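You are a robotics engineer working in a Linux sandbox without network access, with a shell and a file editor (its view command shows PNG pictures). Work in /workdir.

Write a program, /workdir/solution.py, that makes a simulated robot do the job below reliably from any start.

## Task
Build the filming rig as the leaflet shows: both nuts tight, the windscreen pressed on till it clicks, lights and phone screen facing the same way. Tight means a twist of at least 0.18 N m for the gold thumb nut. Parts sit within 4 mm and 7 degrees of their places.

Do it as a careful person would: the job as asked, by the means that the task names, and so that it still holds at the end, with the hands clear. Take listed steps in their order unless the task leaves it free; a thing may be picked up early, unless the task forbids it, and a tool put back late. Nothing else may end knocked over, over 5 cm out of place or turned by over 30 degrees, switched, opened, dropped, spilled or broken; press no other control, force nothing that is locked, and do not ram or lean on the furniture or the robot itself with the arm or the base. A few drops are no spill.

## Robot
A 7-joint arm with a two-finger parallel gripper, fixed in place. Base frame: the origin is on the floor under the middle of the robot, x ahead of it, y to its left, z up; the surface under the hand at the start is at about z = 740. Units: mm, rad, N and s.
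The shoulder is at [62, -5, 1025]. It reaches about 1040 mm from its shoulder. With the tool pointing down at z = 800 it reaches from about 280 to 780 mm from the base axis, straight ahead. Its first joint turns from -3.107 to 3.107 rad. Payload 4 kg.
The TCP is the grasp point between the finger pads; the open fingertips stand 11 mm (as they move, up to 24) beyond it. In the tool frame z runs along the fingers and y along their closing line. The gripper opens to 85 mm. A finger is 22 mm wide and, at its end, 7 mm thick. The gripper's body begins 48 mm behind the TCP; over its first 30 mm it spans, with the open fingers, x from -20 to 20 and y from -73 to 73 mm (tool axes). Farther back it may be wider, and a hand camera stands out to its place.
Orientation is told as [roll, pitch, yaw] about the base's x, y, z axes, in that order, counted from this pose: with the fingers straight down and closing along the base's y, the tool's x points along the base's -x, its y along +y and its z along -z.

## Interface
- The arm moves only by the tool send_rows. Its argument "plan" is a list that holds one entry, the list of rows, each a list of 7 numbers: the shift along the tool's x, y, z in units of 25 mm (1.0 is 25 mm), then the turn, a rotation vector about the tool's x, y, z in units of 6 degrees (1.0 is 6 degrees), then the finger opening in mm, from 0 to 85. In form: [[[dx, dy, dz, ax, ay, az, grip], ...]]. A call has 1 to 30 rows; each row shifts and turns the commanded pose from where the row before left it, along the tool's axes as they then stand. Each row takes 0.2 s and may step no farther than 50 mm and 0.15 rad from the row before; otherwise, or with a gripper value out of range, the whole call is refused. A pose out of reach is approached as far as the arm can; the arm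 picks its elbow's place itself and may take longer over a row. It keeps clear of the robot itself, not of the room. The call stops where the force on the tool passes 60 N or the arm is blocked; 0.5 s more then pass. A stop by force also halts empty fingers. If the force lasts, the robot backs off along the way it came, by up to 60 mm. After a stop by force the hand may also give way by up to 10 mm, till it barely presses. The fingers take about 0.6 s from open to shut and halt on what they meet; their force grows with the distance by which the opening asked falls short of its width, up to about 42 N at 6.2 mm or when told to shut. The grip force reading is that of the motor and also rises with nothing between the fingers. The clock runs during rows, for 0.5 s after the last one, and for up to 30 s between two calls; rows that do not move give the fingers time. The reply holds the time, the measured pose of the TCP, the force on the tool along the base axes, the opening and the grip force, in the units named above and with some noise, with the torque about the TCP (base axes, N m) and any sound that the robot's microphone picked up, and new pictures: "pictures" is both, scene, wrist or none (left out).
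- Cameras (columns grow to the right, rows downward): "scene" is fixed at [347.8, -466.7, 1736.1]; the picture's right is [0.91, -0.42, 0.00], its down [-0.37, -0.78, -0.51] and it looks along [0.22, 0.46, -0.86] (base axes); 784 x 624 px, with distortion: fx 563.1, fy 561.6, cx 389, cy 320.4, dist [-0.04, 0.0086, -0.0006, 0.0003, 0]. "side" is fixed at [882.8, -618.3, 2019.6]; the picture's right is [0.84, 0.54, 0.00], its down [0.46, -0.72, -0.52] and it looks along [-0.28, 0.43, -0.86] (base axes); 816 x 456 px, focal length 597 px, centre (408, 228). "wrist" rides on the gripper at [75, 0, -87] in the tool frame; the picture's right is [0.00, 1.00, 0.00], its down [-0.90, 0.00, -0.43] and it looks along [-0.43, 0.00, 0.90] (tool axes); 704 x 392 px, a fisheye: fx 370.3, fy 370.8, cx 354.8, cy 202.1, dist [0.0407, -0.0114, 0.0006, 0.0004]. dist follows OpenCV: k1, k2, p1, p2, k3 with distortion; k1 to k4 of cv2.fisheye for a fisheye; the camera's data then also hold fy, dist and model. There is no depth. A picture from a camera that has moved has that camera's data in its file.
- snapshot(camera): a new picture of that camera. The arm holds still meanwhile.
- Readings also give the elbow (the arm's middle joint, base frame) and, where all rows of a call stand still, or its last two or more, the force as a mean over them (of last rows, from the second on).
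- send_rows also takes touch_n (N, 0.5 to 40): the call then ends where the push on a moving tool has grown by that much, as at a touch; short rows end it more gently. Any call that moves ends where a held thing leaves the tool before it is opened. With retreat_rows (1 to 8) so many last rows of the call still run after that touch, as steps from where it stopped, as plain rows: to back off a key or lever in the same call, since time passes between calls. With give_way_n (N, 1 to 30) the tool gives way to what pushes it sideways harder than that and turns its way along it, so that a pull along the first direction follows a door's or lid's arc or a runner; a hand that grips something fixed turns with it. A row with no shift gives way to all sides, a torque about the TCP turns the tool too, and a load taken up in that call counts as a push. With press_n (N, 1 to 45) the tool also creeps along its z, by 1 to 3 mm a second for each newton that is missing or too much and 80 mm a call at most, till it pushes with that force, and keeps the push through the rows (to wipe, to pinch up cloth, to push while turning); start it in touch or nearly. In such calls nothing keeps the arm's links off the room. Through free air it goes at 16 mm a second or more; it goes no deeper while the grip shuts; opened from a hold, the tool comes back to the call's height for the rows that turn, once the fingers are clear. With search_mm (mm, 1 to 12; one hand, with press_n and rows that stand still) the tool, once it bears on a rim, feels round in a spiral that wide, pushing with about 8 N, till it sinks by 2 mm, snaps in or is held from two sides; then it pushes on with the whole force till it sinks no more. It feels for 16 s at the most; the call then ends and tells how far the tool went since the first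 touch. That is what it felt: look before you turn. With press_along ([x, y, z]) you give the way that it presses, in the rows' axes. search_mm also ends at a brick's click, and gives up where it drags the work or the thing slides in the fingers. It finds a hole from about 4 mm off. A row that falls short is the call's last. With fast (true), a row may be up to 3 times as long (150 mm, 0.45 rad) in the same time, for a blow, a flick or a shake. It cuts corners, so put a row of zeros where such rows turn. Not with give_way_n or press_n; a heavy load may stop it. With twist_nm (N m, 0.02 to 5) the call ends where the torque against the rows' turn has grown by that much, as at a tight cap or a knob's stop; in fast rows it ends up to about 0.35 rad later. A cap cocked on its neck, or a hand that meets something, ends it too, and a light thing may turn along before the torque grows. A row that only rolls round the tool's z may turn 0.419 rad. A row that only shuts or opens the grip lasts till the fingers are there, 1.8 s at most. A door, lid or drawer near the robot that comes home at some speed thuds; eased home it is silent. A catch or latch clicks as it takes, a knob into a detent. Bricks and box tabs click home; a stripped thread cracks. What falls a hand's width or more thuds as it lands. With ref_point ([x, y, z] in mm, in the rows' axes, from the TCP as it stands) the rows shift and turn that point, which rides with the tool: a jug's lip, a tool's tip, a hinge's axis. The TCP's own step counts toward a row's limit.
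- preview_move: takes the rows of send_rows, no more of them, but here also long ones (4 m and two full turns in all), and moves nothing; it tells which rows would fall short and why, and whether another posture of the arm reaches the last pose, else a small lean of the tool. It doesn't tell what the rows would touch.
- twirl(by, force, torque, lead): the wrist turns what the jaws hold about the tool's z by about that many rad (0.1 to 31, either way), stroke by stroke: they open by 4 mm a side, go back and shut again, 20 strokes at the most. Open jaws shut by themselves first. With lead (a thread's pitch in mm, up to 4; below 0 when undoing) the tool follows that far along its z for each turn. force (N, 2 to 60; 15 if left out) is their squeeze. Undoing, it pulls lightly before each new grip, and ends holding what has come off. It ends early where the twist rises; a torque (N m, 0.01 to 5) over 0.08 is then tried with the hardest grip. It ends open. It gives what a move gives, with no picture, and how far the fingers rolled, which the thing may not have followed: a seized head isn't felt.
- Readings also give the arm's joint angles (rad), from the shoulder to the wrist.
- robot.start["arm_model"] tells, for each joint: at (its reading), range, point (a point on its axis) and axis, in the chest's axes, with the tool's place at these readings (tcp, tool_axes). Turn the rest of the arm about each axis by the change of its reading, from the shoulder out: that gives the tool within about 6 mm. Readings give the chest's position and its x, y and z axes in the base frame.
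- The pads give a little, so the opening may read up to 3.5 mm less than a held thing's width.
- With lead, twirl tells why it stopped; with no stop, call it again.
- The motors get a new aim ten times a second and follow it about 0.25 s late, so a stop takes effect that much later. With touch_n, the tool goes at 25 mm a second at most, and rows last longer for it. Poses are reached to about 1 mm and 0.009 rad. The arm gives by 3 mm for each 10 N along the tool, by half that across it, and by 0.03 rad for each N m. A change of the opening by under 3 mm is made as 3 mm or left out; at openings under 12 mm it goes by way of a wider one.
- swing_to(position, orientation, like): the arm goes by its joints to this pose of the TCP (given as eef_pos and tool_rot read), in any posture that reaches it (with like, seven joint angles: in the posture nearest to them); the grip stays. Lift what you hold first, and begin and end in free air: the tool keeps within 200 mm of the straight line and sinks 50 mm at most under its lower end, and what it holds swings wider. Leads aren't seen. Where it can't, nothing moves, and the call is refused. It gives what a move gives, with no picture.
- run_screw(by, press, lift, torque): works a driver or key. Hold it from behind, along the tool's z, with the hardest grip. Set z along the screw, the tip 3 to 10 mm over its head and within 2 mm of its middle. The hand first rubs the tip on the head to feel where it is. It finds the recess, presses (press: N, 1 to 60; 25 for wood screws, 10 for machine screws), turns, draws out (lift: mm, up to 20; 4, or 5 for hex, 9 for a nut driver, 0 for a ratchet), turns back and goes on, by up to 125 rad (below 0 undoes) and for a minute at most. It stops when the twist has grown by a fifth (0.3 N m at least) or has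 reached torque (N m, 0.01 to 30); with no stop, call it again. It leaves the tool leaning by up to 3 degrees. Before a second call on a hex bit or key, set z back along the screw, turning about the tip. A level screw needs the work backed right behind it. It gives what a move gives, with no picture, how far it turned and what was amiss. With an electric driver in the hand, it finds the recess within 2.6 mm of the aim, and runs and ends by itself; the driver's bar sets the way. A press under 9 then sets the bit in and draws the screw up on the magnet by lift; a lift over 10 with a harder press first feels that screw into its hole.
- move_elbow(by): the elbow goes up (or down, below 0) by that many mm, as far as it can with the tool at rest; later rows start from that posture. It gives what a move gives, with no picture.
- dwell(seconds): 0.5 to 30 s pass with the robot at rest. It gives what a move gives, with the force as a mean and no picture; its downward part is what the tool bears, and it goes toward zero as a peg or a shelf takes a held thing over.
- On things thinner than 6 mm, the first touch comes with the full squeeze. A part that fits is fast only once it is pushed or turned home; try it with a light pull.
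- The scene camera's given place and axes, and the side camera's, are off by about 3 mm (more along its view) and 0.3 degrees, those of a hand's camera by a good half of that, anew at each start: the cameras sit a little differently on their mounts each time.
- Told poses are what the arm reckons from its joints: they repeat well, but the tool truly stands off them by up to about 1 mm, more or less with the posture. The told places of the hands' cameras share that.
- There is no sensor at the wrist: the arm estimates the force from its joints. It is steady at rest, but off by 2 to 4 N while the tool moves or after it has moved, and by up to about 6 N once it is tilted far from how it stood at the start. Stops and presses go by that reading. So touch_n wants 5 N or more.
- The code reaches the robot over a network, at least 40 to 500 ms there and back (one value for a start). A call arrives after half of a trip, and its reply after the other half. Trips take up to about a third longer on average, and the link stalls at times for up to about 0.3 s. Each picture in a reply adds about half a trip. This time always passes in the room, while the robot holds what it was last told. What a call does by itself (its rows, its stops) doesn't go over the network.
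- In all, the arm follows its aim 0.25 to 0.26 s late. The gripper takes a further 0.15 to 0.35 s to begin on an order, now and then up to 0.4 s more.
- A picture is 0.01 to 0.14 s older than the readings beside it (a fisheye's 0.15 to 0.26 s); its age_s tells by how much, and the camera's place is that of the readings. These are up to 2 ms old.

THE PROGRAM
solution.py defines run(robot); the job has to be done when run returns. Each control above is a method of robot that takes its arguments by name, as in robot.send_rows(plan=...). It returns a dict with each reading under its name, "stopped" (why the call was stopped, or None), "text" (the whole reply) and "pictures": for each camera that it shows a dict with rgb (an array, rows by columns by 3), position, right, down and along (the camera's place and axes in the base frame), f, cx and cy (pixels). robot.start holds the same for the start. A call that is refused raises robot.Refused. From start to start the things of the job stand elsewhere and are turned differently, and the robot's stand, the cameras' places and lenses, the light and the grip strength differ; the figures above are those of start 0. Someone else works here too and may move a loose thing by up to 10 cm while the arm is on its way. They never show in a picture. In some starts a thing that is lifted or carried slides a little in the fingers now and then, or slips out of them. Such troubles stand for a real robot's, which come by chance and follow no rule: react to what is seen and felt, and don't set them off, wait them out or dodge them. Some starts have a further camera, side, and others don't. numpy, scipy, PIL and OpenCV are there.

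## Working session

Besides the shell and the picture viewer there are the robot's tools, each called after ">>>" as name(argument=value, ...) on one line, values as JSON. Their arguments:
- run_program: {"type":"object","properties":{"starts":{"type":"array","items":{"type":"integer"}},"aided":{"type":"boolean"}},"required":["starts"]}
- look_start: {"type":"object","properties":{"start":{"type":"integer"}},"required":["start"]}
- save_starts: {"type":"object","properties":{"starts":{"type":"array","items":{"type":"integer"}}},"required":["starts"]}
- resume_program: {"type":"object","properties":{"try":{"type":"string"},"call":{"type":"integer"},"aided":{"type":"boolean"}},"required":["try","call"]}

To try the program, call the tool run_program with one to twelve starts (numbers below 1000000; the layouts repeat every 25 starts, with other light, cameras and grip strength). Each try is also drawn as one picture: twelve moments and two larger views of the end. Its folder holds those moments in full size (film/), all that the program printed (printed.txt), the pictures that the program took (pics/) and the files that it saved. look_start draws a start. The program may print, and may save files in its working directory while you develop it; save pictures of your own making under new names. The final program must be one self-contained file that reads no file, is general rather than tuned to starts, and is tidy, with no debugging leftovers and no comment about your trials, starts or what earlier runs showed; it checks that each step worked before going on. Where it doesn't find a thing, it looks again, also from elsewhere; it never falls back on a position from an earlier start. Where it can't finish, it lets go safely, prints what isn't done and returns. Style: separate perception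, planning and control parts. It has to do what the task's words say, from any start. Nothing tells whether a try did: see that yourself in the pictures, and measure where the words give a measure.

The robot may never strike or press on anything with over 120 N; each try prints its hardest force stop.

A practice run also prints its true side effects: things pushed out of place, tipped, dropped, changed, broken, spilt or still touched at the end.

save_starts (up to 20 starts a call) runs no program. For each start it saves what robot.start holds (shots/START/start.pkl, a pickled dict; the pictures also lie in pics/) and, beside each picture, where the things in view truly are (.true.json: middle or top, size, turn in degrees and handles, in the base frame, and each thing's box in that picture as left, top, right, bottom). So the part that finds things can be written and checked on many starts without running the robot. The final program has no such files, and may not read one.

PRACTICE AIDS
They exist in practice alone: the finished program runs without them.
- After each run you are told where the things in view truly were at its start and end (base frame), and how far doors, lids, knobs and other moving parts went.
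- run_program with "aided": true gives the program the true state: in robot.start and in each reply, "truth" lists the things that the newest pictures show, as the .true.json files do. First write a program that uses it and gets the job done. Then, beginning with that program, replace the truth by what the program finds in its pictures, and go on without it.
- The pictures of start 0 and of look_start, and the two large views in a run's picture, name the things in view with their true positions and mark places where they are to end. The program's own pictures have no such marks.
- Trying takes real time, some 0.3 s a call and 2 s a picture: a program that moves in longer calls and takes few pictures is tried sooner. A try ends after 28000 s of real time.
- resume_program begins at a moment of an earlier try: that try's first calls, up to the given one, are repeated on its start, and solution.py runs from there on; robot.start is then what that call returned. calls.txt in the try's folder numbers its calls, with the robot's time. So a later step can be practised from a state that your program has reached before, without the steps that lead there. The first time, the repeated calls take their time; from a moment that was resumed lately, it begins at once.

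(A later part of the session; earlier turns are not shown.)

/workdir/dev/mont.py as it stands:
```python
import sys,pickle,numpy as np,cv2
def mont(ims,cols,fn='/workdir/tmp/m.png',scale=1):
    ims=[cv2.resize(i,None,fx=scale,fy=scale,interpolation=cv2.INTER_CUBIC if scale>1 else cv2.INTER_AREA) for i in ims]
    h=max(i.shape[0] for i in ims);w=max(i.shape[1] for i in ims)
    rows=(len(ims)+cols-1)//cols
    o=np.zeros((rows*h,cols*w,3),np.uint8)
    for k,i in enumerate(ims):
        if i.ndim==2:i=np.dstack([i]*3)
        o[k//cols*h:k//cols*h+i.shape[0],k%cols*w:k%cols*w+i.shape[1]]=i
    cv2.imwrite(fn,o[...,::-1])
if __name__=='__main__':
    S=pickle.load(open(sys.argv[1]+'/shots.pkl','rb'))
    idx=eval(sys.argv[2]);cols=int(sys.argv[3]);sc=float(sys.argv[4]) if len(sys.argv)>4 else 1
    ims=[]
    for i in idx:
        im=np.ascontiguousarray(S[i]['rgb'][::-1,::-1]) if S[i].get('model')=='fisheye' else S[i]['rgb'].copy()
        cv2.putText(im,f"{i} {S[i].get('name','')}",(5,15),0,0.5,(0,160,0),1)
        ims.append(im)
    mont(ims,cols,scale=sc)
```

```bash
cd /workdir; cat src/80_fitting.py src/70_arm.py; cat dev/rec.py
```

```text
# =====================================================================================
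# Control: fitting a part into its seat
# =====================================================================================

THREAD_PITCH, NUT_TORQUE, LEAST_NUT_ROLL = 1.25, 0.3, 20.0
GRIP_PUSH, FIRMEST_PUSH = 24.0, 52.0
OVERRUN = 11.0    # the arm gives, so it aims this far beyond a place at which it expects a touch
NUDGES = ((0, 0), (0, 0), (1.5, 0), (-1.5, 0), (0, 0), (0, 1.5), (0, -1.5), (3, 0), (0, 0), (-3, 0), (1.5, 1.5), (-1.5, -1.5))


def has_clicked(arm):
    return arm.heard('click', 'snap')


def looks_seated(worker, thing):
    fit = fit_in_seat(worker.world, thing, [worker.look()])
    return fit.score > 0.42 and fit.amount > 15 and -4 < fit.frame[2, 3] - thing.frame[2, 3] < 2.5


def press_on(worker, thing, force):
    """Presses on a seated part's top with the fingertips; gives how far it was felt to stand above its place."""
    arm, (touch, opening) = worker.arm, pressing_pose(worker.world, thing)
    above = shifted(touch, (HOVER + thing.seat.entry) * Z)
    worker.set_fingers(opening)
    worker.travel(above)
    arm.rest(3)
    idle = arm.force
    if arm.lower(above[2, 3] - touch[2, 3] + OVERRUN):
        arm.push(force, idle, touch[2, 3] - (9 if thing.kind is WINDSCREEN else 4))
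    short = arm.tool[2, 3] - touch[2, 3]
    arm.move(above, speed=100)
    return short


def press_home(worker, thing):
    """Presses on a part until it is felt, or heard, to be home. One that will not go home has to be fitted anew."""
    for force in (thing.seat.push, min(1.35 * thing.seat.push, FIRMEST_PUSH)):
        short = press_on(worker, thing, force)
        if has_clicked(worker.arm) if thing.kind is WINDSCREEN else -4 < short < 2.5:
            return
    if short > 3:
        thing.frame, thing.seat = shifted(thing.frame, short * Z), None
        raise Setback(f'the {thing.kind.name} does not go home')
    if short < -4 and not looks_seated(worker, thing):
        worker.lose(thing)


def check_rig(worker):
    """Looks over the parts on the bar: one that has fallen out is lost, one that may not be home is pressed on."""
    world, views = worker.world, worker.look_at_rig()
    for thing in [thing for thing in world.things if thing.seat]:
        on_top = thing.seat.push and thing.seat.host is not BASE
        if on_top and has_fallen(world, thing, views):
            worker.lose(thing)
        if not thing.checked or (on_top and stands_proud(world, thing, views)):
            thing.checked = True
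            press_home(worker, topmost(world, thing))


class Fitting:
    """Brings the held part into its seat, makes it fast, and checks that it sits there."""

    def __init__(self, worker, target):
        self.worker, self.arm, self.world, self.load = worker, worker.arm, worker.world, worker.load
        self.seat, self.kind, self.host = target.seat, target.seat.kind, worker.world.the(target.seat.host)
        self.in_host = inv(self.host.frame) @ target.frame
        self.views = []
        self.home = None           # the tool's pose once the part is in its seat
        self.idle = None           # the force reading in free air

    @property
    def target(self):
        return Target(self.host.frame @ self.in_host, self.seat)

    @property
    def short(self):
        """How far the held part still is above its place."""
        return self.arm.tool[2, 3] - self.home[2, 3]

    def run(self):
        self.insert()
        if not self.seat.panel:
            self.arm.push(12, self.idle, self.home[2, 3] + 1)
            self.worker.let_go(shifted(self.target.frame, self.short * Z))
            return
        firm = self.screw_down() if self.kind is NUT else self.push_home()
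        thing = self.worker.let_go(self.host.frame @ pose(self.seat.place), self.seat)
        if not (looks_seated(self.worker, thing) and firm):
            press_home(self.worker, thing)
        thing.checked = True

    def hover(self):
        """The tool's pose just above the seat, for the way that the part now sits in the fingers."""
        if self.load.has_slid:
            space, frame = Space(self.world), self.target.frame
            targets = [Target(alike, self.seat) for alike in sorted(self.kind.alike(frame), key=lambda f: angle_between(f, frame))]
            target = next((target for target in targets if still_fits(space, self.load.grasp, target)), None)
            if not target:
                raise Setback(f'the {self.kind.name} sits badly in the fingers')
            self.in_host = inv(self.host.frame) @ target.frame
        return shifted(self.target.frame @ inv(self.load.in_hand), self.target.drop * Z)

    def look(self):
        """Looks at the held part and at the host that is to take it; tells whether the host is where it was."""
        view, in_hand = self.worker.look_at_load()
        self.views = self.views[-2:] + [view]
        fit = examine(self.host.kind, self.host.frame, self.views, self.world.solids(self.host), HOSTING, (7, 4, 2.5, 2))
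        if rating(fit) > ABSENT:
            self.world.move(self.host, fit.frame)
        self.home, self.idle = self.target.frame @ inv(in_hand), self.arm.force
        return fit.score > 0.35

    def look_from_the_side(self):
        stands = vantages(Space(self.world), self.worker.body(), self.hover(), self.host, self.world.solids(self.host))
        self.worker.travel(stands[0] if stands else self.hover())
        self.views = []
        return self.look()

    def find_host(self, first):
        """Makes sure of where the host is: at first a look from the side may do, else the whole rig is looked over."""
        if not (first and self.look_from_the_side()):
            views = self.worker.look_at_rig()
            if not self.look_from_the_side() and self.host.seat and any(
                    fault(self.world, self.host, views) for fault in (has_fallen, stands_proud)):
                raise Setback(f'the {self.host.kind.name} has come out of its seat')

    def take_aim(self):
        for _ in range(4):
            if self.load.in_doubt:
                self.worker.show_load()
            self.worker.travel(self.hover())
            self.look()
            if not self.load.in_doubt and norm(self.hover()[:3, 3] - self.arm.aim[:3, 3]) < 3:
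                return True
        return False

    def lower(self):
        """Lowers the part until it meets something. The filter's rails end below the top of the light's face,
        so it comes down in front of that face and is laid against it."""
        arm, front = self.arm, -self.host.frame[:3, 1]
        if self.host.kind is FILL_LIGHT:
            arm.move_by(2.5 * front, speed=20)
            if arm.lower(HOVER + 3):
                return True
            arm.move_by(-3.2 * front, speed=15)
        return arm.lower(arm.aim[2, 3] - self.home[2, 3] + OVERRUN)

    def enter(self, nudge, firmly, feel_round):
        """Lowers the part onto its seat; tells whether it has gone in."""
        arm, inside = self.arm, self.seat.inside
        aside = unit(self.home[:3, 1] * (1, 1, 0))
        arm.move(shifted(self.home, self.target.drop * Z + nudge[0] * np.cross(Z, aside) + nudge[1] * aside), speed=40)
        touched = self.lower()
        self.worker.check_hold()
        if not touched:
            return False
        if self.short > inside and firmly:
            arm.push(min(self.seat.push, 18 if self.kind.stands else 12), self.idle, self.home[2, 3] + 1)
        if self.short > inside and feel_round:
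            arm.rest(3, press_n=12, search_mm=3, press_along=(-arm.tool[2, :3]).tolist())
            arm.aim = arm.tool
        if self.short < inside and not self.kind.stands:
            self.worker.look_at_load()
        self.worker.check_hold()
        return -6 < self.short < inside and not self.load.in_doubt

    def insert(self):
        """A part that can stand is soon given up, to be taken anew. A flat one gets more attempts, and gentler ones,
        since it easily pivots between the pads."""
        for attempt, nudge in enumerate(NUDGES[:7] if self.kind.stands else NUDGES):
            if attempt in (1, 4, 8):
                self.worker.show_load()
            if attempt % 4 == 0:
                self.find_host(first=not attempt)
            if self.take_aim():
                self.arm.sounds.clear()
                if self.enter(nudge, firmly=self.kind.stands or attempt > 0, feel_round=attempt in (4, 8)):
                    return
                self.arm.move_by(max(self.target.drop - self.short, HOVER) * Z, speed=40)
        raise Setback(f'the {self.kind.name} did not go in')

    def push_home(self):
        """Pushes the part in as hard as the fingers hold it; tells whether that has brought it home."""
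        force = min(self.seat.push, GRIP_PUSH)
        felt = self.arm.push(force, self.idle, self.home[2, 3] - 3)
        if self.kind is WINDSCREEN:
            return has_clicked(self.arm)
        return felt > force - 4 and abs(self.short) < 2 and not self.load.has_slid

    def screw_down(self):
        """Turns the nut until it is tight. One that jams early, or never tightens, is taken off again."""
        arm, rolled = self.arm, 0.0
        for _ in range(6):
            rolled += arm.twirl(by=31, force=20, torque=NUT_TORQUE, lead=THREAD_PITCH)
            if arm.stopped_by('torque asked') and rolled > LEAST_NUT_ROLL:
                return True
        for _ in range(5):
            arm.twirl(by=-31, force=40, lead=-THREAD_PITCH)
            if arm.reply['stopped']:
                break
        arm.grip(0)
        self.worker.check_hold()
        if arm.move_by(self.target.drop * Z, speed=25, touch_n=8):
            raise Setback('the thumb nut did not run down its thread')
        return False

# =====================================================================================
# Control: moving the arm and the fingers
# =====================================================================================

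ROW_SECONDS, ROW_SHIFT, ROW_TURN, MOST_ROWS = 0.2, 25.0, 6 * DEG, 30


def paced(path, speed):
    """A pose for each row along a path, starting and ending gently."""
    legs = [max(norm(b[:3, 3] - a[:3, 3]), 340 * angle_between(a, b), 1e-6) for a, b in zip(path, path[1:])]
    count = math.ceil(1.5 * sum(legs) / (speed * ROW_SECONDS))
    time = np.arange(1, count + 1) / count
    stations = np.interp(time ** 2 * (3 - 2 * time) * sum(legs), np.cumsum([0, *legs]), np.arange(len(path)))
    return [blend(path[i], path[i + 1], s - i) for s, i in zip(stations, np.minimum(stations.astype(int), len(legs) - 1))]


class Arm:
    """Sends moves to the robot; keeps its latest readings and the pose that it aims at."""

    def __init__(self, robot):
        self.robot = robot
        self.bias = np.zeros(3)
        self.asked = WIDEST
        self.sounds = []
        self.note(robot.start)

    def note(self, reply, aim=None):
        """Takes over a reply's readings; tool poses are kept in line with the hand camera's told place."""
        self.reply = reply
        self.joints = np.array(reply['joint angles'], float)
        self.opening = float(reply['grip_width'])
        self.force = np.array(reply.get('mean force', reply['ft_force']), float)
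        self.sounds += [line for line in reply['text'].splitlines() if line.startswith('heard')]
        picture = (reply.get('pictures') or {}).get('wrist')
        if picture:
            self.tool = camera_frame(picture) @ inv(CAMERA_MOUNT)
            self.bias += (self.tool[:3, 3] - reply['eef_pos'] - self.bias) * (0.1 if self.bias.any() else 1)
        else:
            rot = Rotation.from_euler('xyz', reply['tool_rot']).as_matrix() @ FINGERS_DOWN
            self.tool = pose(self.bias + reply['eef_pos'], rot)
        arrived = not reply['stopped'] and 'out of reach' not in reply['text']
        self.aim = aim if arrived and aim is not None else self.tool
        return arrived

    def heard(self, *sounds):
        return any(sound in line for line in self.sounds for sound in sounds)

    def stopped_by(self, cause):
        return cause in (self.reply['stopped'] or '')

    def follow(self, poses, **options):
        """Sends one row for each pose; tells whether the rows ran to their end."""
        for i in range(0, len(poses), MOST_ROWS):
            some = poses[i:i + MOST_ROWS]
            steps = [inv(a) @ b for a, b in zip([self.aim, *some], some)]
            rows = np.array([[*(s[:3, 3] / ROW_SHIFT), *(rotvec_of(s[:3, :3]) / ROW_TURN), self.asked] for s in steps])
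            if not self.note(self.robot.send_rows(plan=[rows.round(6).tolist()], **options), some[-1]):
                return False
        return True

    def move(self, *goals, speed=230, settle=0, **options):
        """Goes in straight lines through the goals, easing in and out of each."""
        poses = [p for leg in zip((self.aim, *goals), goals) for p in paced(leg, speed)]
        return self.follow(poses + poses[-1:] * settle, **options)

    def glide(self, path, speed=230):
        """Goes along a path without halting at its poses."""
        return self.follow(paced([self.aim, *path], speed))

    def move_by(self, shift, **options):
        return self.move(shifted(self.aim, shift), **options)

    def rest(self, rows, **options):
        return self.follow([self.aim] * rows, **options)

    def swing(self, start, end, is_clear=None):
        """Goes from one posture to another: by the joints where that is clear and allowed, else by rows the same way."""
        hops = math.ceil(np.abs((end - start) / (1.1, 1, 1, 1, 1.4, 0.9, 2.2)).max() + 1e-6)
        stops = np.linspace(start, end, hops + 1)
        for before, stop in zip(stops, stops[1:]):
            tool, arrived = tool_of(stop), None
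            if not is_clear or is_clear(self.joints, stop):
                angles = Rotation.from_matrix(tool[:3, :3] @ FINGERS_DOWN).as_euler('xyz')
                with contextlib.suppress(self.robot.Refused):
                    arrived = self.note(self.robot.swing_to(position=(tool[:3, 3] - self.bias).tolist(),
                                                            orientation=angles.tolist(), like=stop.tolist()), tool)
            if not (self.glide(swing_path(before, stop)[1:]) if arrived is None else arrived):
                return False
        return True

    def lower(self, depth, touch=8):
        """Goes straight down until the tool meets something, by this depth at the most."""
        count = math.ceil(depth / 2.5)
        return not self.follow([shifted(self.aim, -depth * (i + 1) / count * Z) for i in range(count)], touch_n=touch)

    def push(self, force, idle, floor):
        """Pushes down with this force over the idle reading, but not below the floor; then eases off.
        Gives the force that was felt."""
        felt = 0.0
        for _ in range(14):
            if felt > force - 2 or self.tool[2, 3] < floor:
                break
            self.move_by(-min(0.45 * (force - felt), 8) * Z, speed=30, settle=2)
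            felt = self.force[2] - idle[2]
        self.move_by(max(self.tool[2, 3] - self.aim[2, 3] - 0.5, 0) * Z, speed=40)
        return felt

    def twirl(self, **options):
        """Turns what is between the fingers; gives the angle by which they rolled."""
        self.note(self.robot.twirl(**options))
        self.asked = min(self.opening, WIDEST)
        return abs(self.reply.get('fingers rolled', 0))

    def grip(self, opening, rows=2):
        self.asked = float(np.clip(opening, 0, WIDEST))
        self.rest(rows)
        return self.opening

    def snapshot(self, camera):
        return self.robot.snapshot(camera=camera)['pictures'][camera]

    def picture(self):
        """A picture of the hand camera, taken once the arm has come to rest in free air."""
        self.rest(2, pictures='wrist')
        if norm(self.tool[:3, 3] - self.aim[:3, 3]) > 1.5 or angle_between(self.tool, self.aim) > 0.015:
            self.aim = self.tool
        return self.reply['pictures']['wrist']

# ---------------- dev: recording and resuming ----------------
import pickle, traceback, time as _time, base64
np.set_printoptions(precision=2, suppress=True, linewidth=170)
KINDS = {k.name: k for k in list(globals().values()) if isinstance(k, Kind)}
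DEV = dict(log=[], states={}, notes=['-'], worker=None)
def note(*a):
    DEV['notes'].append('[%d] ' % (len(DEV['log']) - 1) + ' '.join(str(round(x, 2)) if isinstance(x, float) else str(x) for x in a))
    if DEV.get('echo'): _print(DEV['notes'][-1])
_print = print
def print(*a): note(*a)
def state_of(w):
    return dict(table=w.world.table, mount=w.mount_error, scene=w.scene_error, things=[(t.kind.name, t.frame.copy(), SEATS.index(t.seat) if t.seat else None) for t in w.world.things])
def restore(w, s):
    w.world.table, w.mount_error, w.scene_error = s['table'], s['mount'], s.get('scene', np.eye(4))
    w.world.things = [Thing(KINDS[n], f, None if i is None else SEATS[i], checked=True) for n, f, i in s['things']]
    w.world.origins = {t.kind: t.frame[:3, 3] for t in w.world.things}
def strip(r):
    return {**r, 'pictures': {k: {a: b for a, b in p.items() if a != 'rgb'} for k, p in (r.get('pictures') or {}).items()}}
class Recorder:
    def __init__(s, robot):
        s.robot, s.start, s.Refused = robot, robot.start, robot.Refused
        if 'scene' not in s.start['pictures']: s.start = {**s.start, 'pictures': {**s.start['pictures'], **robot.snapshot(camera='scene')['pictures']}}
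        DEV['log'].append(('start', {}, strip(s.start)))
    def __getattr__(s, name):
        def call(**k):
            t0 = _time.time()
            try: r = getattr(s.robot, name)(**k)
            except s.Refused as e:
                DEV['log'].append((name, k, str(e))); note('REFUSED', name, e); raise
            DEV['log'].append((name, k, dict(strip(r), real=_time.time() - t0)))
            if 'heard' in r['text']: note('SOUND', r.get('heard'))
            return r
        return call
def hook(owner, name, after=None, before=None):
    d = globals(); f = d[name] if owner is None else getattr(owner, name)
    def g(*a, **k):
        try: before and before(*a, **k)
        except Exception: note('HOOK', traceback.format_exc()[-200:])
        r = f(*a, **k)
        try: after and after(r, *a, **k)
        except Exception: note('HOOK', traceback.format_exc()[-200:])
        return r
    if owner is None: d[name] = g
    else: setattr(owner, name, g)
def delta(a, b, p=(0, 0, 0)): return '%s %s' % (apply(b, p) - apply(a, p), rotvec_of(b[:3, :3] @ a[:3, :3].T) / DEG)
def brief(f): return '%.2f(%.2f/%.2f/%.0f)' % (rating(f), f.score, f.colour, f.amount)
TN = {'base':'rig base','bar':'rig bar','microphone':'pencil mic','phone':'purple phone','leaflet':'rig leaflet'}
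def terr(kind, frame):
    r = next((r for n, k, r in [e for e in DEV['log'] if e][::-1] if not isinstance(r, str) and r.get('truth')), None)
    c = [t for t in r['truth'] if TN.get(kind.name, kind.name) in t['name']] if r else []
    if not c: return ''
    m = apply(frame, kind.middle); t = min(c, key=lambda t: norm(m - t['centre']))
    return ' T%s t%d' % ((t['centre'] - m).round(1), t['tilt'])
hook(None, 'note_changes', lambda r, *a, **k: (DEV.update(quiet=0), (r[0] or r[1]) and note('  CHANGES', [[t.kind.name for t in x] for x in r])), lambda *a, **k: DEV.update(quiet=1))
hook(None, 'refit', lambda r, w, t, v: (not DEV.get('quiet') or rating(r) < 0.2) and note('  refit', t.kind.name, brief(r), delta(t.frame, r.frame, t.kind.middle), terr(t.kind, r.frame)))
hook(World, 'search_near', lambda r, w, k, p, *a, **o: note('  NEAR', k.name, brief(r), apply(r.frame, k.middle) - p, 'tilt', round(tilt_of(r.frame) / DEG), terr(k, r.frame)))
hook(Outline, 'locate', lambda r, o, h, v, *a, **k: note('  load', 'SLIP' if r[1] else '', delta(h, r[0]), terr(o.kind, v.tool @ r[0])))
hook(Outline, 'learn', lambda r, o, h, v: note('  learn', delta(h, r), terr(o.kind, v.tool @ r)))
hook(Outline, 'measure', lambda r, o, h, v, s: note('  SHOWN', None) if r is None else note('  SHOWN', delta(h, r), terr(o.kind, v.tool @ r)))
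hook(None, 'plan_site', lambda r, *a: note('site', r and (r[0][0, 0], r[1], [t.kind.name for t in r[2]]), 'cpu', _time.process_time()))
hook(Fitting, 'enter', lambda r, f, *a, **k: note('  enter', r, a, list(k.values()), 'short', float(f.short), f.arm.tool[:2, 3] - f.home[:2, 3]))
hook(Fitting, 'push_home', lambda r, f: note('  home', r, float(f.short)))
hook(Fitting, 'screw_down', lambda r, f: note('  screwed', r, float(f.short), f.arm.reply['stopped']))
hook(None, 'fit_in_seat', lambda r, w, t, v: note('  seated', t.kind.name, brief(r), delta(t.frame, r.frame), terr(t.kind, t.frame)))
hook(None, 'examine', lambda r, k, fr, v, o, st, *a, **b: st is HOSTING and note('  host', k.name, brief(r), delta(fr, r.frame, k.middle), terr(k, r.frame)))
hook(None, 'press_on', lambda r, w, t, f: note('  PRESSED', t.kind.name, float(f), 'short', float(r), w.arm.sounds))
hook(None, 'stands_proud', lambda r, w, t, v: r and note('  PROUD', t.kind.name))
hook(None, 'has_fallen', lambda r, w, t, v: r and note('  FALLEN', t.kind.name))
hook(Arm, 'push', lambda r, a, f, i, fl: note('    push %d felt %.1f over floor %.1f' % (f, r, a.tool[2, 3] - fl)))
hook(Arm, 'twirl', lambda r, a, **k: note('    twirl', float(r), a.reply['stopped']))
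hook(Worker, 'first_survey', lambda r, w: note('survey', [k.name for k in w.world.missing()]))
hook(Worker, 'shove', before=lambda w, t, p: note('SHOVE', t.kind.name, p[2][:3, 3] - p[1][:3, 3], round(tilt_of(p[1], -Z) / DEG)))
hook(Worker, 'review', before=lambda w: note('REVIEW'))
hook(Worker, 'lay_down', before=lambda w, t=None: note('lay down' if t else 'PARK'))
def _save(j, seats):
    w, i = j.worker, SEATS.index(seats[0])
    DEV['states']['c%d' % (len(DEV['log']) - 1)] = (len(DEV['log']) - 1, state_of(w))
    DEV['states'].setdefault(i, (len(DEV['log']) - 1, state_of(w)))
    if i >= STOP: raise KeyboardInterrupt
    note('=== seat', i, seats[0].kind.name, 't', w.arm.reply['time'], 'cpu', _time.process_time())
hook(Job, 'advance', before=_save)
hook(Worker, '__init__', lambda r, w, *a: DEV.update(worker=w))
hook(Worker, 'take', before=lambda w, t, g: note('take', t.kind.name, 'cost', float(g.cost), 'w', g.width, 'tilt', round(tilt_of(g.tool_at(t.kind, t.frame), -Z) / DEG), 'up-tilt', round(tilt_of(g.hand, -Z) / DEG)))
hook(Worker, 'close_on', lambda r, w, *a: note('  width', w.arm.opening))
_survey, _room = Worker.first_survey, Job.make_room
Worker.first_survey = lambda w: restore(w, pickle.loads(base64.b64decode(STATE))) if STATE else _survey(w)
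Job.make_room = lambda j: STATE or _room(j)
_run = run
def run(robot):
    try: _run(Recorder(robot))
    except KeyboardInterrupt: pass
    except Exception: note(traceback.format_exc()[-900:])
    if DEV['worker']: DEV['states']['end'] = (len(DEV['log']) - 1, state_of(DEV['worker']))
    if not DEV.get('echo'):
        pickle.dump(dict(log=DEV['log'], states=DEV['states'], state0=STATE), open('log.pkl', 'wb'))
        open('notes.txt', 'w').write('\n'.join(DEV['notes']) + '\n')
        _print(DEV['notes'][-1][-200:])
```

```bash
cd /workdir; sed -n '/=== seat 4/,/\[29[0-9]\]/p' runs/029_start202/notes.txt | cut -c1-190 | head -70; echo; sed -n '/=== seat 4/,/PARK/p' runs/029_start206/notes.txt | cut -c1-190
```

```text
[159] === seat 4 microphone mount t 672.9 cpu 77.69
[159] take microphone mount cost 0.15 w 32 tilt 24 up-tilt 8
[165]   refit microphone mount 0.75(0.81/0.97/130) [ 0.23 -0.41  0.27] [-0.    0.    0.05]  T[ 1.1  0.7 -1.5] t32
[167]   refit microphone mount 0.76(0.80/0.98/275) [ 0.2  -0.12 -0.27] [-0.01 -0.    0.29]  T[ 0.9  0.8 -1.2] t32
[169]   width 32.0
[170]   learn [-0.22  0.1  -0.01] [-0.25 -0.01 -0.22]  T[ 1.3  1.1 -1.3] t32
[174]   load  [ 0.02 -0.03 -0.01] [-0.01 -0.   -0.04]  T[ 2.   0.7 -1.6] t0
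[174]   host bar 0.77(0.79/0.99/268) [-0.16  0.3  -0.14] [-0.06 -0.08 -0.01]  T[ 1.   0.1 -2.7] t0
[176]   load  [ 0.01 -0.06 -0.  ] [ 0.   -0.03 -0.06]  T[ 1.3  0.3 -2.3] t0
[176]   host bar 0.74(0.77/0.97/459) [ 0.03  0.03 -0.16] [ 0.03 -0.05  0.04]  T[ 1.   0.1 -2.6] t0
[178]   enter True ((0, 0),) [True, False] short -0.76 [-0.77 -0.08]
[182]     push 24 felt 19.1 over floor -0.2
[182]   home False -3.16
[185]   seated microphone mount 0.82(0.88/0.98/140) [ 0.42  0.35 -0.05] [ 0.17 -0.38 -0.16]  T[ 1.3 -0.4 -3.2] t0
[196]     push 30 felt 4.5 over floor -7.1
[197]   PRESSED microphone mount 30.0 short -11.1 []
[205]     push 40 felt 21.5 over floor -4.5
[206]   PRESSED microphone mount 40.5 short -8.5 []
[207]   seated microphone mount 0.02(0.13/0.14/143) [-0.5   0.1   3.09] [ 0.21 -0.59 -0.45]  T[-12.7  -5.4  55.8] t0
[207] Setback: the microphone mount is not where it should be.
[213]   NEAR microphone mount 0.18(0.25/0.75/120) [-18.79   4.43 -50.25] tilt 44  T[  34.1 -150.9  118. ] t15
[213] REVIEW
[219] REFUSED swing_to it found no way there; nothing moved
[222] REFUSED swing_to it found no way there; nothing moved
[231]   refit rig 0.57(0.76/0.76/1733) [-0.73  0.28 -0.7 ] [ 0.28 -0.72 -0.12]  T[ 2.  -0.1 -3.6] t0
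[231]   NEAR microphone mount 0.18(0.27/0.71/121) [ -1.86 -25.77   9.74] tilt 171  T[-52.7 234.1 310.7] t27
[231]   NEAR microphone mount 0.10(0.15/0.68/121) [-36.66  -9.16 -17.33] tilt 90  T[357.  625.8 337.8] t27
[231]   NEAR microphone mount 0.08(0.13/0.62/163) [-11.09 -11.04   0.01] tilt 180  T[333.3 458.9 320.5] t27
[231]   NEAR microphone mount 0.06(0.13/0.47/217) [-3.18 -2.19  0.  ] tilt 32  T[210.4  92.9 330.4] t27
[241]   refit rig 0.58(0.78/0.74/1857) [0.06 0.07 0.  ] [ 0.05 -0.21 -0.02]  T[ 1.9 -0.1 -3.6] t0
[241]   NEAR microphone mount 0.14(0.17/0.82/207) [-1.36  8.79 15.76] tilt 162  T[-198.6 -528.9  269.6] t17
[241]   NEAR microphone mount 0.08(0.13/0.62/163) [-11.09 -11.04   0.01] tilt 180  T[ 189.3 -313.1  275.5] t17
[241]   NEAR microphone mount 0.06(0.13/0.46/196) [-6.48 14.21  0.01] tilt 0  T[  70.  -684.2  275.5] t17
[241]   NEAR microphone mount 0.05(0.09/0.58/201) [ 1.11 -4.27 -0.  ] tilt 180  T[  31.4 -485.2  275.5] t17
[241] === seat 4 microphone mount t 841.9 cpu 121.95
[241] take fill light cost 0.0 w 62 tilt 0 up-tilt 0
[244] Setback: there is no free way.
[244] REVIEW
[252] REFUSED swing_to it found no way there; nothing moved
[255] REFUSED swing_to it found no way there; nothing moved
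[264]   refit rig 0.63(0.81/0.78/1645) [-0.05 -0.23  0.43] [ 0.24 -0.4   0.01]  T[ 2.   0.1 -4. ] t0
[264]   NEAR microphone mount 0.15(0.28/0.54/181) [-9.22 -0.42 -0.44] tilt 169  T[-60.2 216.7 321.9] t27
[264]   NEAR microphone mount 0.11(0.17/0.66/113) [-45.79   1.02 -17.35] tilt 90  T[359.5 624.5 338.9] t27
[264]   NEAR microphone mount 0.08(0.16/0.54/155) [-35.45 -18.39   0.02] tilt 180  T[358.4 467.  321.5] t27
[264]   NEAR microphone mount 0.06(0.11/0.59/181) [19.58  2.89  9.92] tilt 0  T[180.8 284.1 321.5] t27
[274]   refit rig 0.57(0.77/0.74/1857) [ 0.09  0.04 -0.23] [-0.13  0.12 -0.02]  T[ 1.9  0.  -3.8] t0
[274]   NEAR fill light 0.45(0.61/0.75/466) [ 0.73 -0.02  0.26] tilt 0  T[ 2.  -0.2  0.2] t0
[274]   NEAR microphone mount 0.13(0.19/0.68/209) [6.22 0.96 4.69] tilt 34  T[-206.2 -511.3  281.6] t17
[274]   NEAR microphone mount 0.08(0.16/0.54/155) [-35.45 -18.39   0.02] tilt 180  T[ 214.4 -304.   276.5] t17
[274]   NEAR microphone mount 0.05(0.12/0.45/196) [-12.89  -0.35  -0.  ] tilt 0  T[  70.8 -683.1  276.5] t17
[274]   NEAR microphone mount 0.06(0.11/0.59/181) [-4.94  2.12  0.01] tilt 0  T[  37.1 -486.8  276.5] t17
[281]   refit rig 0.53(0.72/0.74/1062) [0.44 0.24 0.52] [-0.11  0.26  0.05]  T[ 1.5 -0.2 -4.3] t0
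[281] === seat 4 microphone mount t 978.6 cpu 169.94
[281] take fill light cost 0.12 w 62 tilt 23 up-tilt 23
[286]   refit fill light 0.48(0.67/0.75/150) [ 2.63 -1.85 -0.23] [-0.02 -0.06  0.02]  T[0.1 1.6 0.7] t0
[288]   refit fill light 0.52(0.70/0.75/265) [-1.12  0.58 -0.22] [-0.11 -0.3   0.08]  T[1.2 1.  1. ] t0
[292] Setback: the fingers missed the fill light.
[329] === seat 4 microphone mount t 1106.2 cpu 211.33
[329] take fill light cost 0.39 w 62 tilt 31 up-tilt 60
[334]   refit fill light 0.49(0.66/0.75/312) [0.82 0.52 0.89] [0.05 0.02 0.15]  T[ 1.5 -1.2 -1.9] t91
[336]   refit fill light 0.49(0.67/0.75/597) [-0.36 -0.02  0.49] [ 0.06  0.03 -0.07]  T[ 1.9 -1.2 -2.4] t91
[338] Setback: the fingers met something at the fill light.
[338] REVIEW
[346] REFUSED swing_to it found no way there; nothing moved
[349] REFUSED swing_to it found no way there; nothing moved
[358]   refit rig 0.61(0.79/0.77/1648) [-0.23 -0.34 -0.73] [ 0.19 -0.29 -0.09]  T[ 1.8  0.2 -3.7] t0
[358]   NEAR microphone mount 0.15(0.23/0.67/179) [ 2.63 -4.64  2.67] tilt 169  T[-49.  200.1 319.8] t28
[358]   NEAR microphone mount 0.10(0.17/0.63/114) [-41.6   -0.71 -17.36] tilt 90  T[359.5 626.4 339.8] t28
[358]   NEAR microphone mount 0.08(0.16/0.53/136) [-28.05 -17.46   0.02] tilt 0  T[349.9 464.9 322.5] t28
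[358]   NEAR microphone mount 0.06(0.11/0.59/164) [-42.21 -23.73   9.92] tilt 0  T[242.9 311.  322.5] t28

[162] === seat 4 microphone mount t 699.6 cpu 73.76
[162] take microphone mount cost 0.01 w 32 tilt 6 up-tilt 38
[168]   refit microphone mount 0.64(0.69/0.96/145) [-0.41 -0.41 -0.26] [-0.01 -0.04 -0.09]  T[0.7 0.9 0.2] t32
[170]   refit microphone mount 0.69(0.72/0.97/271) [ 0.39 -0.16 -0.54] [-0.03 -0.02  0.16]  T[0.3 1.  0.8] t32
[172]   width 32.0
[173]   learn [0.02 0.03 0.02] [-0.01 -0.05  0.03]  T[1.1 0.9 0.4] t32
[179]   load  [-0.04 -0.04 -0.01] [0.   0.01 0.02]  T[ 3.1 -0.4  0.1] t1
[179]   host bar 0.85(0.87/1.00/246) [ 0.3  0.3 -0.3] [0.01 0.15 0.05]  T[ 1.5  0.  -0.3] t0
[181]   load  [-0.1   0.02  0.01] [-0.01 -0.04  0.06]  T[ 3.4  0.  -0.5] t1
[181]   host bar 0.84(0.85/1.00/421) [-0.03  0.07 -0.21] [0.24 0.17 0.05]  T[ 1.6 -0.1 -0.1] t0
[186]     push 18 felt 17.9 over floor 11.6
[186]   enter False ((0, 0),) [True, False] short 12.61 [-0.63  1.02]
[192]   SHOWN [ 0.8  -0.13 -0.88] [5.02 0.59 6.56]  T[1.4 0.6 0.1] t45
[192] Setback: there is no free way.
[192] PARK
```

```bash
cd /workdir; cat dev/calls.py dev/mp.py dev/replay.py; cat dev/lib.py
```

```text
import sys,pickle,numpy as np
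np.set_printoptions(precision=2,suppress=True,linewidth=200)
L=pickle.load(open(f'/workdir/runs/{sys.argv[1]}/log.pkl','rb'))['log']
known=('time','eef_pos','tool_rot','ft_force','ft_torque','grip_width','grip_force','joint angles','elbow','chest position','chest axes','mean force')
for spec in sys.argv[2:]:
    a,_,b=spec.partition('-')
    for i in range(int(a),min(int(b or a)+1,len(L))):
        n,k,r=L[i]
        o={x:(np.round(y,2).tolist() if not isinstance(y,str) else y) for x,y in k.items() if x not in('plan','position','orientation','press_along')}
        if 'plan' in k: n='rows%d'%len(k['plan'][0])
        if isinstance(r,str): print(i,n,o,r); continue
        if 'eef_pos' not in r: print(i,n,o,r['text'][:300]); continue
        o.pop('like',0)
        print(i,n,' '.join(f'{x}={y}' for x,y in o.items()),'t',r['time'],r['eef_pos'],'F',r.get('mean force',r['ft_force']),'T',r['ft_torque'],'w',r['grip_width'],'q',np.array(r['joint angles']),' | '.join(l for l in r['text'].split('\n') if l.split(':')[0] not in known and not l.startswith('pic'))[:400])
# mp.py COLS SCALE RUN:CALL[s][:x0,y0,x1,y1]...
import sys; sys.path.insert(0,'/workdir/dev')
from replay import *; from mont import mont
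ims=[];C={}
for a in sys.argv[3:]:
    r,i,*c=a.split(':')
    if r not in C: C={r:full_log(r)['log']}
    im=np.ascontiguousarray(C[r][int(i.rstrip('s'))][2]['pictures']['scene' if i[-1]=='s' else 'wrist']['rgb'])
    if c: x0,y0,x1,y1=map(int,c[0].split(',')); im=im[y0:y1,x0:x1].copy()
    cv2.putText(im,r[-3:]+':'+i,(3,12),0,.4,(0,160,0),1); ims.append(im)
mont(ims,int(sys.argv[1]),scale=float(sys.argv[2]))
# replay(run, own=True) -> runs the try's own solution.py (or the present src) on its recorded replies
import pickle,glob,sys,cv2,numpy as np
sys.path.insert(0,'/workdir/dev')
def full_log(run):
    D=pickle.load(open(f'/workdir/runs/{run}/log.pkl','rb')); L=D['log']
    for cam in ('wrist','scene','side'):
        need=[r['pictures'][cam] for n,k,r in L if not isinstance(r,str) and cam in r['pictures']]
        files=sorted(glob.glob(f'/workdir/runs/{run}/pics/*_{cam}.png'),key=lambda f:int(f.split('/')[-1].split('_')[0]))
        if len(files)!=len(need): print('pics',cam,len(files),len(need))
        for p,f in zip(need[::-1],files[::-1]): p['rgb']=np.ascontiguousarray(cv2.imread(f)[...,::-1])
    return D
class Player:
    class Refused(Exception): pass
    def __init__(s,L,upto): s.L=L;s.i=0;s.start=L[0][2];s.upto=upto
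    def __getattr__(s,name):
        def call(**k):
            s.i+=1
            if s.i>=len(s.L) or s.i>s.upto: raise KeyboardInterrupt
            n,k0,r=s.L[s.i]
            if n!=name or set(k)!=set(k0): print('DIVERGED at',s.i,name,n); raise KeyboardInterrupt
            if isinstance(r,str): raise s.Refused(r)
            return r
        return call
def program(run,own=True):
    G={'__name__':'sol'}; import types; m=types.ModuleType('sol'); sys.modules['sol']=m; G=m.__dict__
    if own: exec(compile(open(f'/workdir/runs/{run}/solution.py').read(),f'/workdir/runs/{run}/solution.py','exec'),G)
    else:
        for f in sorted(glob.glob('/workdir/src/*.py'))+['/workdir/dev/rec.py']: exec(compile(open(f).read(),f,'exec'),G)
        G['STOP']=99
    return G
def replay(run,G,seat=None,upto=1e9,echo=True):
    import base64
    D=full_log(run); P=Player(D['log'],upto); G['STATE']=D['state0']; G['DEV']['echo']=True
    if not echo: G['_print']=lambda *a:None
    if seat is not None:
        n,s=D['states'][seat]; G['STATE']=base64.b64encode(pickle.dumps(s)); P.i=n; P.start=D['log'][n][2]; G['DEV']['log']+=[None]*n
    G['run'](P); return G['DEV']['worker']
import glob,pickle,sys,inspect,json,time
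sys.path.insert(0,'/workdir/dev')
from mont import mont
for f in sorted(glob.glob('/workdir/src/*.py')): exec(compile(open(f).read(),f,'exec'))
np.set_printoptions(precision=2,suppress=True,linewidth=170)
def load(run):
    S=pickle.load(open(f'/workdir/runs/{run}/shots.pkl','rb')); out=[]
    for p in S:
        v=View(p,pose(*p['tcp']),p['grip']); v.name=p['name']; v.truth=p.get('truth'); v.q=p.get('q'); out.append(v)
    return out
def overlay(v,items,scale=3,pad=15,crop=True,size=None):
    P=[]
    for shape,T in items:
        p=apply(T,shape.contours(apply(inv(T),v.eye))[0]); P.append(v.project(p))
    P=np.vstack(P); P=P[v.inside(P,0)]
    if crop and len(P): lo=np.maximum(P.min(0)-pad,0).astype(int); hi=np.minimum(P.max(0)+pad,v.size).astype(int)
    else: lo=np.array([0,0]);hi=v.size
    if size: scale=size/max(hi-lo)
    im=cv2.resize(v.rgb[lo[1]:hi[1],lo[0]:hi[0]],None,fx=scale,fy=scale,interpolation=cv2.INTER_CUBIC)
    for p in (P-lo+.5)*scale-.5: cv2.circle(im,(int(p[0]*16),int(p[1]*16)),14,(0,255,0),-1,cv2.LINE_AA,4)
    return np.ascontiguousarray(im[::-1,::-1]) if v.fisheye else im
def rectify(v,T,o,ex,ey,xr,yr,ppm=8,grid=5):
    xs=np.arange(xr[0],xr[1],1/ppm);ys=np.arange(yr[1],yr[0],-1/ppm)
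    P=np.asarray(o,float)+xs[None,:,None]*ex+ys[:,None,None]*ey
    im=cv2.remap(v.rgb,v.project(apply(T,P)).astype(np.float32),None,cv2.INTER_CUBIC)
    for x in range(int(np.ceil(xr[0]/grid))*grid,int(xr[1]),grid):
        for y in range(int(np.ceil(yr[0]/grid))*grid,int(yr[1]),grid):
            c=(int(round((x-xr[0])*ppm)),int(round((yr[1]-y)*ppm)))
            cv2.circle(im,c,2 if x%(2*grid)==0 and y%(2*grid)==0 else 1,(0,200,0),-1)
        if x%(2*grid)==0: cv2.putText(im,str(x),(int((x-xr[0])*ppm)-10,12),0,.4,(0,130,0),1)
    for y in range(int(np.ceil(yr[0]/grid/2))*2*grid,int(yr[1]),2*grid): cv2.putText(im,str(y),(0,int((yr[1]-y)*ppm)+4),0,.4,(0,130,0),1)
    return im
def flat(x,y,z,yaw): return pose((x,y,z),turn(Z*yaw*DEG))
class Ob:
    def __init__(s,fn,T,views,free='',st=None,**P):
        s.fn=fn;s.T=T;s.T0=T;s.views=views;s.P={k:float(p.default) for k,p in inspect.signature(fn).parameters.items()};s.P.update(P);s.P0=dict(s.P)
        s.free=list(s.P) if free=='*' else free.split(); s.st=springs((20,20,.3),(.003,.003,.2)) if st is None else st
def bundle(obs,he=None,fit_he=True,vs=(0.3,0.001),reaches=(7,5,4,3,2,2,2),psig=1.0,verbose=True):
    views=list({id(v):v for o in obs for v in o.views}.values())
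    he=np.zeros(6) if he is None else np.array(he,float); vd={id(v):np.zeros(6) for v in views}
    n=6; vi={}
    for v in views: vi[id(v)]=n;n+=6
    for o in obs: o.i=n;n+=6+len(o.free)
    tw=lambda t:pose(t[:3],turn(t[3:]))
    for reach in reaches:
        for v in views: v.frame=v.told@tw(he)@tw(vd[id(v)]); v.cache.pop('hand',None)
        K=np.zeros((n,n));st=np.zeros(n);C=[];G=[];W=[]
        K[:6,:6]=springs(2.,.006) if fit_he else springs(1e-4,1e-7); st[:6]=he if fit_he else 0
        for v in views: i=vi[id(v)];K[i:i+6,i:i+6]=springs(*vs);st[i:i+6]=vd[id(v)]
        for o in obs:
            sh=o.fn(**o.P);o.shape=sh; i=o.i;K[i:i+6,i:i+6]=o.st; st[i:i+6]=np.r_[o.T[:3,3]-o.T0[:3,3],rotvec_of(o.T[:3,:3]@o.T0[:3,:3].T)]
            alt=[]
            for j,k in enumerate(o.free):
                K[i+6+j,i+6+j]=psig**-2; st[i+6+j]=o.P[k]-o.P0[k]; alt.append(o.fn(**{**o.P,k:o.P[k]+1e-4}))
            o.sc=[]
            for v in o.views:
                m=match_edges(v,sh,o.T,reach,own_hand=getattr(o,'own',False))
                if not m: continue
                c=np.zeros((len(m.gap),n)); c[:,i:i+6]=twist_columns(m,o.T[:3,3])
                cc=-twist_columns(m,v.eye); Rc=v.frame[:3,:3]; cc=np.hstack([cc[:,:3]@Rc,cc[:,3:]@Rc]); c[:,:6]=cc; c[:,vi[id(v)]:vi[id(v)]+6]=cc
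                e=apply(inv(o.T),v.eye); p0=sh.all_contours(e)[0]
                for j,a in enumerate(alt):
                    p1=a.all_contours(e)[0]
                    if len(p1)==len(p0): c[:,i+6+j]=(((p1-p0)[m.number]/1e-4)@o.T[:3,:3].T*m.slope).sum(1)
                C.append(c);G.append(m.gap);W.append(m.weight*m.trust); o.sc.append((m.weight*m.trust*np.exp(-.5*(m.gap/.8)**2)).sum()/m.weight.sum())
        step,N=robust_step(np.vstack(C),np.concatenate(G),np.concatenate(W),.4*reach,K,st)
        he+=step[:6]
        for v in views: vd[id(v)]+=step[vi[id(v)]:vi[id(v)]+6]
        for o in obs:
            o.T=twisted(o.T,step[o.i:o.i+6],o.T[:3,3])
            for j,k in enumerate(o.free): o.P[k]+=step[o.i+6+j]
    sg=np.sqrt(np.diag(np.linalg.inv(N)))
    for v in views: v.frame=v.told@tw(he)@tw(vd[id(v)]); v.d=vd[id(v)]
    if verbose:
        print('he',he[:3],he[3:]/DEG,'sig',sg[:3],sg[3:6]/DEG,'view rms',np.sqrt((np.array(list(vd.values()))**2).mean(0))*[1,1,1,57,57,57])
        for o in obs:
            o.shape=o.fn(**o.P)
            print(o.fn.__name__,o.T[:3,3],Rotation.from_matrix(o.T[:3,:3]).as_euler('xyz',degrees=True),'score',np.array(o.sc))
            if o.free: print('    ',', '.join(f'{k}={o.P[k]:.2f}'+('?' if sg[o.i+6+j]>.3 else '') for j,k in enumerate(o.free)))
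    return he
from replay import full_log
KINDS={k.name:k for k in list(globals().values()) if isinstance(k,Kind)}
class Try:
    def __init__(s,run): s.D=full_log(run); s.L=s.D['log']
    def world(s,seat):
        st=s.D['states'][seat][1]; return World(st['table'],[Thing(KINDS[n],f,None if i is None else SEATS[i]) for n,f,i in st['things']])
    def view(s,i,load=None):
        r=s.L[i][2];p=r['pictures']['wrist'];v=View(p,camera_frame(p)@inv(CAMERA_MOUNT),r['grip_width'],load);v.correct(s.D['states']['end'][1]['mount']);v.truth=r.get('truth');return v
    def he(s): M=s.D['states']['end'][1]['mount']; return np.r_[M[:3,3],rotvec_of(M[:3,:3])]
def load_cases(pattern='*'):
    for f in sorted(glob.glob(f'/workdir/tmp/loads/{pattern}.pkl')):
        for o in pickle.load(open(f,'rb')):
            o['views']=[]
            for p in o['pics']:
                v=View(p['pic'],camera_frame(p['pic'])@inv(CAMERA_MOUNT),p['opening']); v.correct(o['mount']); v.call,v.centre,v.tilt=p['call'],p['centre'],p['tilt']; o['views'].append(v)
            o['kind']=KINDS[o['kind']]; yield o
def top_view(W,marks=(),bodies=(),k=.55):
    im=np.full((int(1250*k),int(1750*k),3),255,np.uint8); px=lambda p:np.rint(np.stack([950-p[...,1],1200-p[...,0]],-1)*k).astype(np.int32)
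    cv2.polylines(im,[cv2.convexHull(px(apply(W.table,TABLE.skin)))],True,(0,0,0))
    for t in W.things:
        for s in range(len(t.solids)):
            S=t.solids; c=np.array(list(itertools.product((-1,1),repeat=3)))*S.half[s]@S.rot[s].T+S.centre[s]
            cv2.polylines(im,[cv2.convexHull(px(c))],True,(200,0,0) if t.seat else (0,0,200))
        cv2.putText(im,t.kind.name[:6],tuple(px(t.middle)+(6,-6)),0,.35,(0,120,0))
    for r in (320,650,725): cv2.circle(im,tuple(px(SHOULDER)),int(r*k),(200,200,200))
    for m in marks: cv2.drawMarker(im,tuple(px(np.asarray(m))),(255,0,255),1,8)
    for b in bodies:
        for q in px(b[::3]): cv2.circle(im,tuple(q),0,(255,140,0))
    return im
def states(run): return pickle.load(open(f'/workdir/runs/{run}/log.pkl','rb'))['states']
def wof(st): return World(st['table'],[Thing(KINDS[n],f,None if i is None else SEATS[i]) for n,f,i in st['things']])
def chain(W,t,seat):
    out=[]
    for _ in range(4):
        t0=time.time(); x=plan_transfer(W,t,seat)
        if not x: out.append('NONE'); break
        tool=x.grasp.tool_at(t.kind,t.frame)
        out.append('c%.1f pick%d place%d ->%s (%.0fs)'%(x.cost,tilt_of(tool,-Z)/DEG,tilt_of(x.target.frame@x.grasp.hand,-Z)/DEG,('SEAT' if x.target.seat.panel else x.target.seat.host.name) if x.target.seat else round(tilt_of(x.target.frame)/DEG),time.time()-t0))
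        if x.target.seat and x.target.seat.panel: break
        t.frame=x.target.frame
    return out
```

```bash
cd /workdir; export OMP_NUM_THREADS=1 OPENBLAS_NUM_THREADS=1; python3 dev/calls.py 029_start202 177-207 | cut -c1-170; python3 dev/mp.py 3 0.7 029_start202:176 029_start202:185 029_start202:207 029_start206:179 029_start206:181 029_start206:192s
```

```text
177 rows1  t 711.8 [637.5, 38.7, 900.5] F [-0.7, 1.1, -1.4] T [-0.25, -0.1, 0.16] w 32.0 q [0.1  0.86 0.03 1.01 0.02 1.41 0.33] joints allow a turn about the tool's z of:
178 rows18 touch_n=8 t 716.0 [636.5, 38.4, 866.8] F [-1.1, 0.9, -0.6] T [-0.22, -0.01, 0.24] w 32.0 q [0.1  0.89 0.03 1.06 0.02 1.32 0.32] joints allow a turn about the t
179 rows4  t 717.4 [636.4, 38.3, 866.7] F [-5.58, 0.55, 11.6] T [-0.3, 0.04, 0.25] w 32.0 q [0.1  0.89 0.03 1.07 0.02 1.32 0.32] joints allow a turn about the tool's z of
180 rows4  t 718.9 [636.5, 38.3, 866.3] F [-8.11, 0.41, 18.41] T [-0.26, 0.14, 0.23] w 32.0 q [0.1  0.89 0.03 1.07 0.02 1.31 0.32] joints allow a turn about the tool's z 
181 rows3  t 720.1 [637.1, 38.4, 864.3] F [-6.46, 0.32, 17.52] T [-0.24, 0.13, 0.14] w 32.0 q [0.1  0.89 0.03 1.07 0.02 1.31 0.32] joints allow a turn about the tool's z 
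182 rows3  t 721.4 [637.3, 38.4, 864.4] F [-0.9, 0.4, 1.1] T [-0.21, 0.02, 0.15] w 32.0 q [0.1  0.89 0.03 1.06 0.02 1.32 0.32] joints allow a turn about the tool's z of: 
183 rows2  t 722.8 [637.2, 38.4, 863.4] F [-0.62, 0.66, -0.12] T [-0.23, 0.06, 0.16] w 40.0 q [0.1  0.89 0.03 1.06 0.02 1.32 0.32] joints allow a turn about the tool's z 
184 rows4  t 724.3 [643.6, 41.0, 913.0] F [-0.2, 0.8, -1.0] T [-0.3, -0.09, 0.09] w 40.0 q [0.1  0.87 0.03 0.95 0.02 1.45 0.32] joints allow a turn about the tool's z of:
185 rows2 pictures=wrist t 725.3 [643.9, 41.2, 912.6] F [-0.32, 0.92, -1.06] T [-0.3, -0.11, 0.09] w 40.0 q [0.1  0.87 0.03 0.95 0.02 1.45 0.32] joints allow a turn about
186 rows2  t 726.9 [643.9, 41.1, 912.7] F [-0.31, 0.9, -1.07] T [-0.31, -0.11, 0.09] w 20.0 q [0.1  0.87 0.03 0.95 0.02 1.45 0.32] joints allow a turn about the tool's z 
187 rows1  t 727.8 [643.8, 41.1, 926.9] F [0.1, 0.5, 0.3] T [-0.27, -0.17, 0.19] w 20.0 q [0.1  0.86 0.03 0.93 0.02 1.49 0.32] joints allow a turn about the tool's z of: 
188 swing_to  t 733.1 [635.6, 37.8, 926.7] F [-1.0, -0.6, -0.2] T [-0.14, -0.2, 0.15] w 20.0 q [ 0.08  0.73  0.03  1.16 -0.02  1.25 -1.21] 
189 rows3  t 734.3 [635.6, 37.8, 926.6] F [-1.04, -0.65, -0.01] T [-0.13, -0.2, 0.14] w 20.0 q [ 0.08  0.73  0.03  1.16 -0.02  1.25 -1.21] joints allow a turn about the t
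190 rows18 touch_n=8 t 738.5 [635.9, 37.5, 892.2] F [-2.4, 1.9, -0.2] T [-0.4, -0.33, 0.08] w 20.0 q [ 0.08  0.77  0.03  1.22 -0.02  1.17 -1.21] joints allow a turn about
191 rows4  t 740.0 [636.0, 37.5, 892.1] F [-6.16, 1.76, 10.95] T [-0.43, -0.18, 0.08] w 20.3 q [ 0.08  0.76  0.03  1.22 -0.02  1.16 -1.21] joints allow a turn about the t
192 rows4  t 742.2 [636.8, 37.7, 892.3] F [-7.61, 1.76, 22.56] T [-0.49, 0.01, 0.03] w 16.4 q [ 0.08  0.76  0.03  1.22 -0.02  1.16 -1.21] joints allow a turn about the to
193 rows3  t 744.3 [641.2, 39.8, 890.5] F [-4.19, 2.19, 23.75] T [-0.31, -0.36, 0.12] w 22.0 q [ 0.08  0.76  0.03  1.24 -0.02  1.12 -1.21] joints allow a turn about the t
194 rows3  t 746.2 [644.4, 41.1, 890.7] F [-1.7, 0.4, -0.8] T [-0.24, -0.42, 0.01] w 20.0 q [ 0.08  0.76  0.03  1.23 -0.03  1.12 -1.21] joints allow a turn about the tool
195 rows4  t 747.6 [645.8, 42.0, 883.8] F [-0.72, 1.02, 4.46] T [-0.25, -0.19, 0.16] w 20.0 q [ 0.09  0.77  0.03  1.24 -0.03  1.1  -1.21] joints allow a turn about the to
196 rows1  t 748.5 [644.6, 41.7, 882.4] F [-0.4, 1.4, 0.8] T [-0.24, -0.28, 0.13] w 19.6 q [ 0.08  0.77  0.03  1.24 -0.03  1.1  -1.21] joints allow a turn about the tool'
197 rows4  t 750.1 [636.1, 38.0, 925.6] F [-1.4, -1.4, -2.4] T [0.05, -0.29, 0.17] w 20.0 q [ 0.09  0.73  0.04  1.17 -0.02  1.24 -1.21] joints allow a turn about the tool
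198 rows2  t 751.1 [636.0, 37.9, 925.3] F [-1.37, -1.31, -2.21] T [0.04, -0.29, 0.17] w 20.0 q [ 0.09  0.73  0.04  1.17 -0.02  1.24 -1.21] joints allow a turn about the t
199 rows1  t 752.0 [636.0, 37.9, 925.4] F [-1.34, -1.31, -2.22] T [0.04, -0.29, 0.18] w 20.0 q [ 0.09  0.73  0.04  1.17 -0.02  1.24 -1.21] joints allow a turn about the t
200 rows3  t 753.2 [636.0, 37.9, 925.3] F [-1.34, -1.3, -2.2] T [0.02, -0.28, 0.17] w 20.0 q [ 0.09  0.73  0.04  1.17 -0.02  1.24 -1.21] joints allow a turn about the too
201 rows18 touch_n=8 t 757.1 [636.5, 38.2, 895.4] F [-1.7, -0.4, -0.8] T [-0.1, -0.29, 0.03] w 20.0 q [ 0.09  0.76  0.04  1.22 -0.03  1.17 -1.21] joints allow a turn abou
202 rows4  t 758.6 [637.0, 38.2, 893.3] F [-2.17, -0.69, 6.85] T [-0.17, -0.17, 0.08] w 20.0 q [ 0.09  0.76  0.04  1.22 -0.03  1.16 -1.21] joints allow a turn about the t
203 rows4  t 760.1 [637.5, 38.3, 890.8] F [-3.55, -0.51, 15.83] T [-0.19, -0.09, 0.08] w 20.3 q [ 0.09  0.76  0.04  1.23 -0.03  1.15 -1.21] joints allow a turn about the 
204 rows4  t 761.5 [638.0, 38.4, 885.2] F [-4.41, -0.61, 19.29] T [-0.11, -0.2, 0.26] w 20.3 q [ 0.09  0.78  0.04  1.23 -0.03  1.15 -1.21] joints allow a turn about the t
205 rows3  t 762.8 [635.7, 37.9, 885.0] F [-1.5, 0.0, 0.3] T [-0.13, -0.28, 0.27] w 20.0 q [ 0.09  0.77  0.04  1.23 -0.03  1.15 -1.2 ] joints allow a turn about the tool'
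206 rows4  t 764.2 [634.9, 37.7, 927.3] F [-0.8, 1.8, -1.3] T [-0.36, -0.06, 0.11] w 20.0 q [ 0.09  0.73  0.05  1.17 -0.03  1.25 -1.2 ] joints allow a turn about the tool
207 rows2 pictures=wrist t 765.3 [634.7, 37.7, 926.8] F [-0.64, 1.79, -1.46] T [-0.35, -0.03, 0.11] w 20.0 q [ 0.09  0.73  0.05  1.17 -0.03  1.25 -1.2 ] joints allow a tu
```

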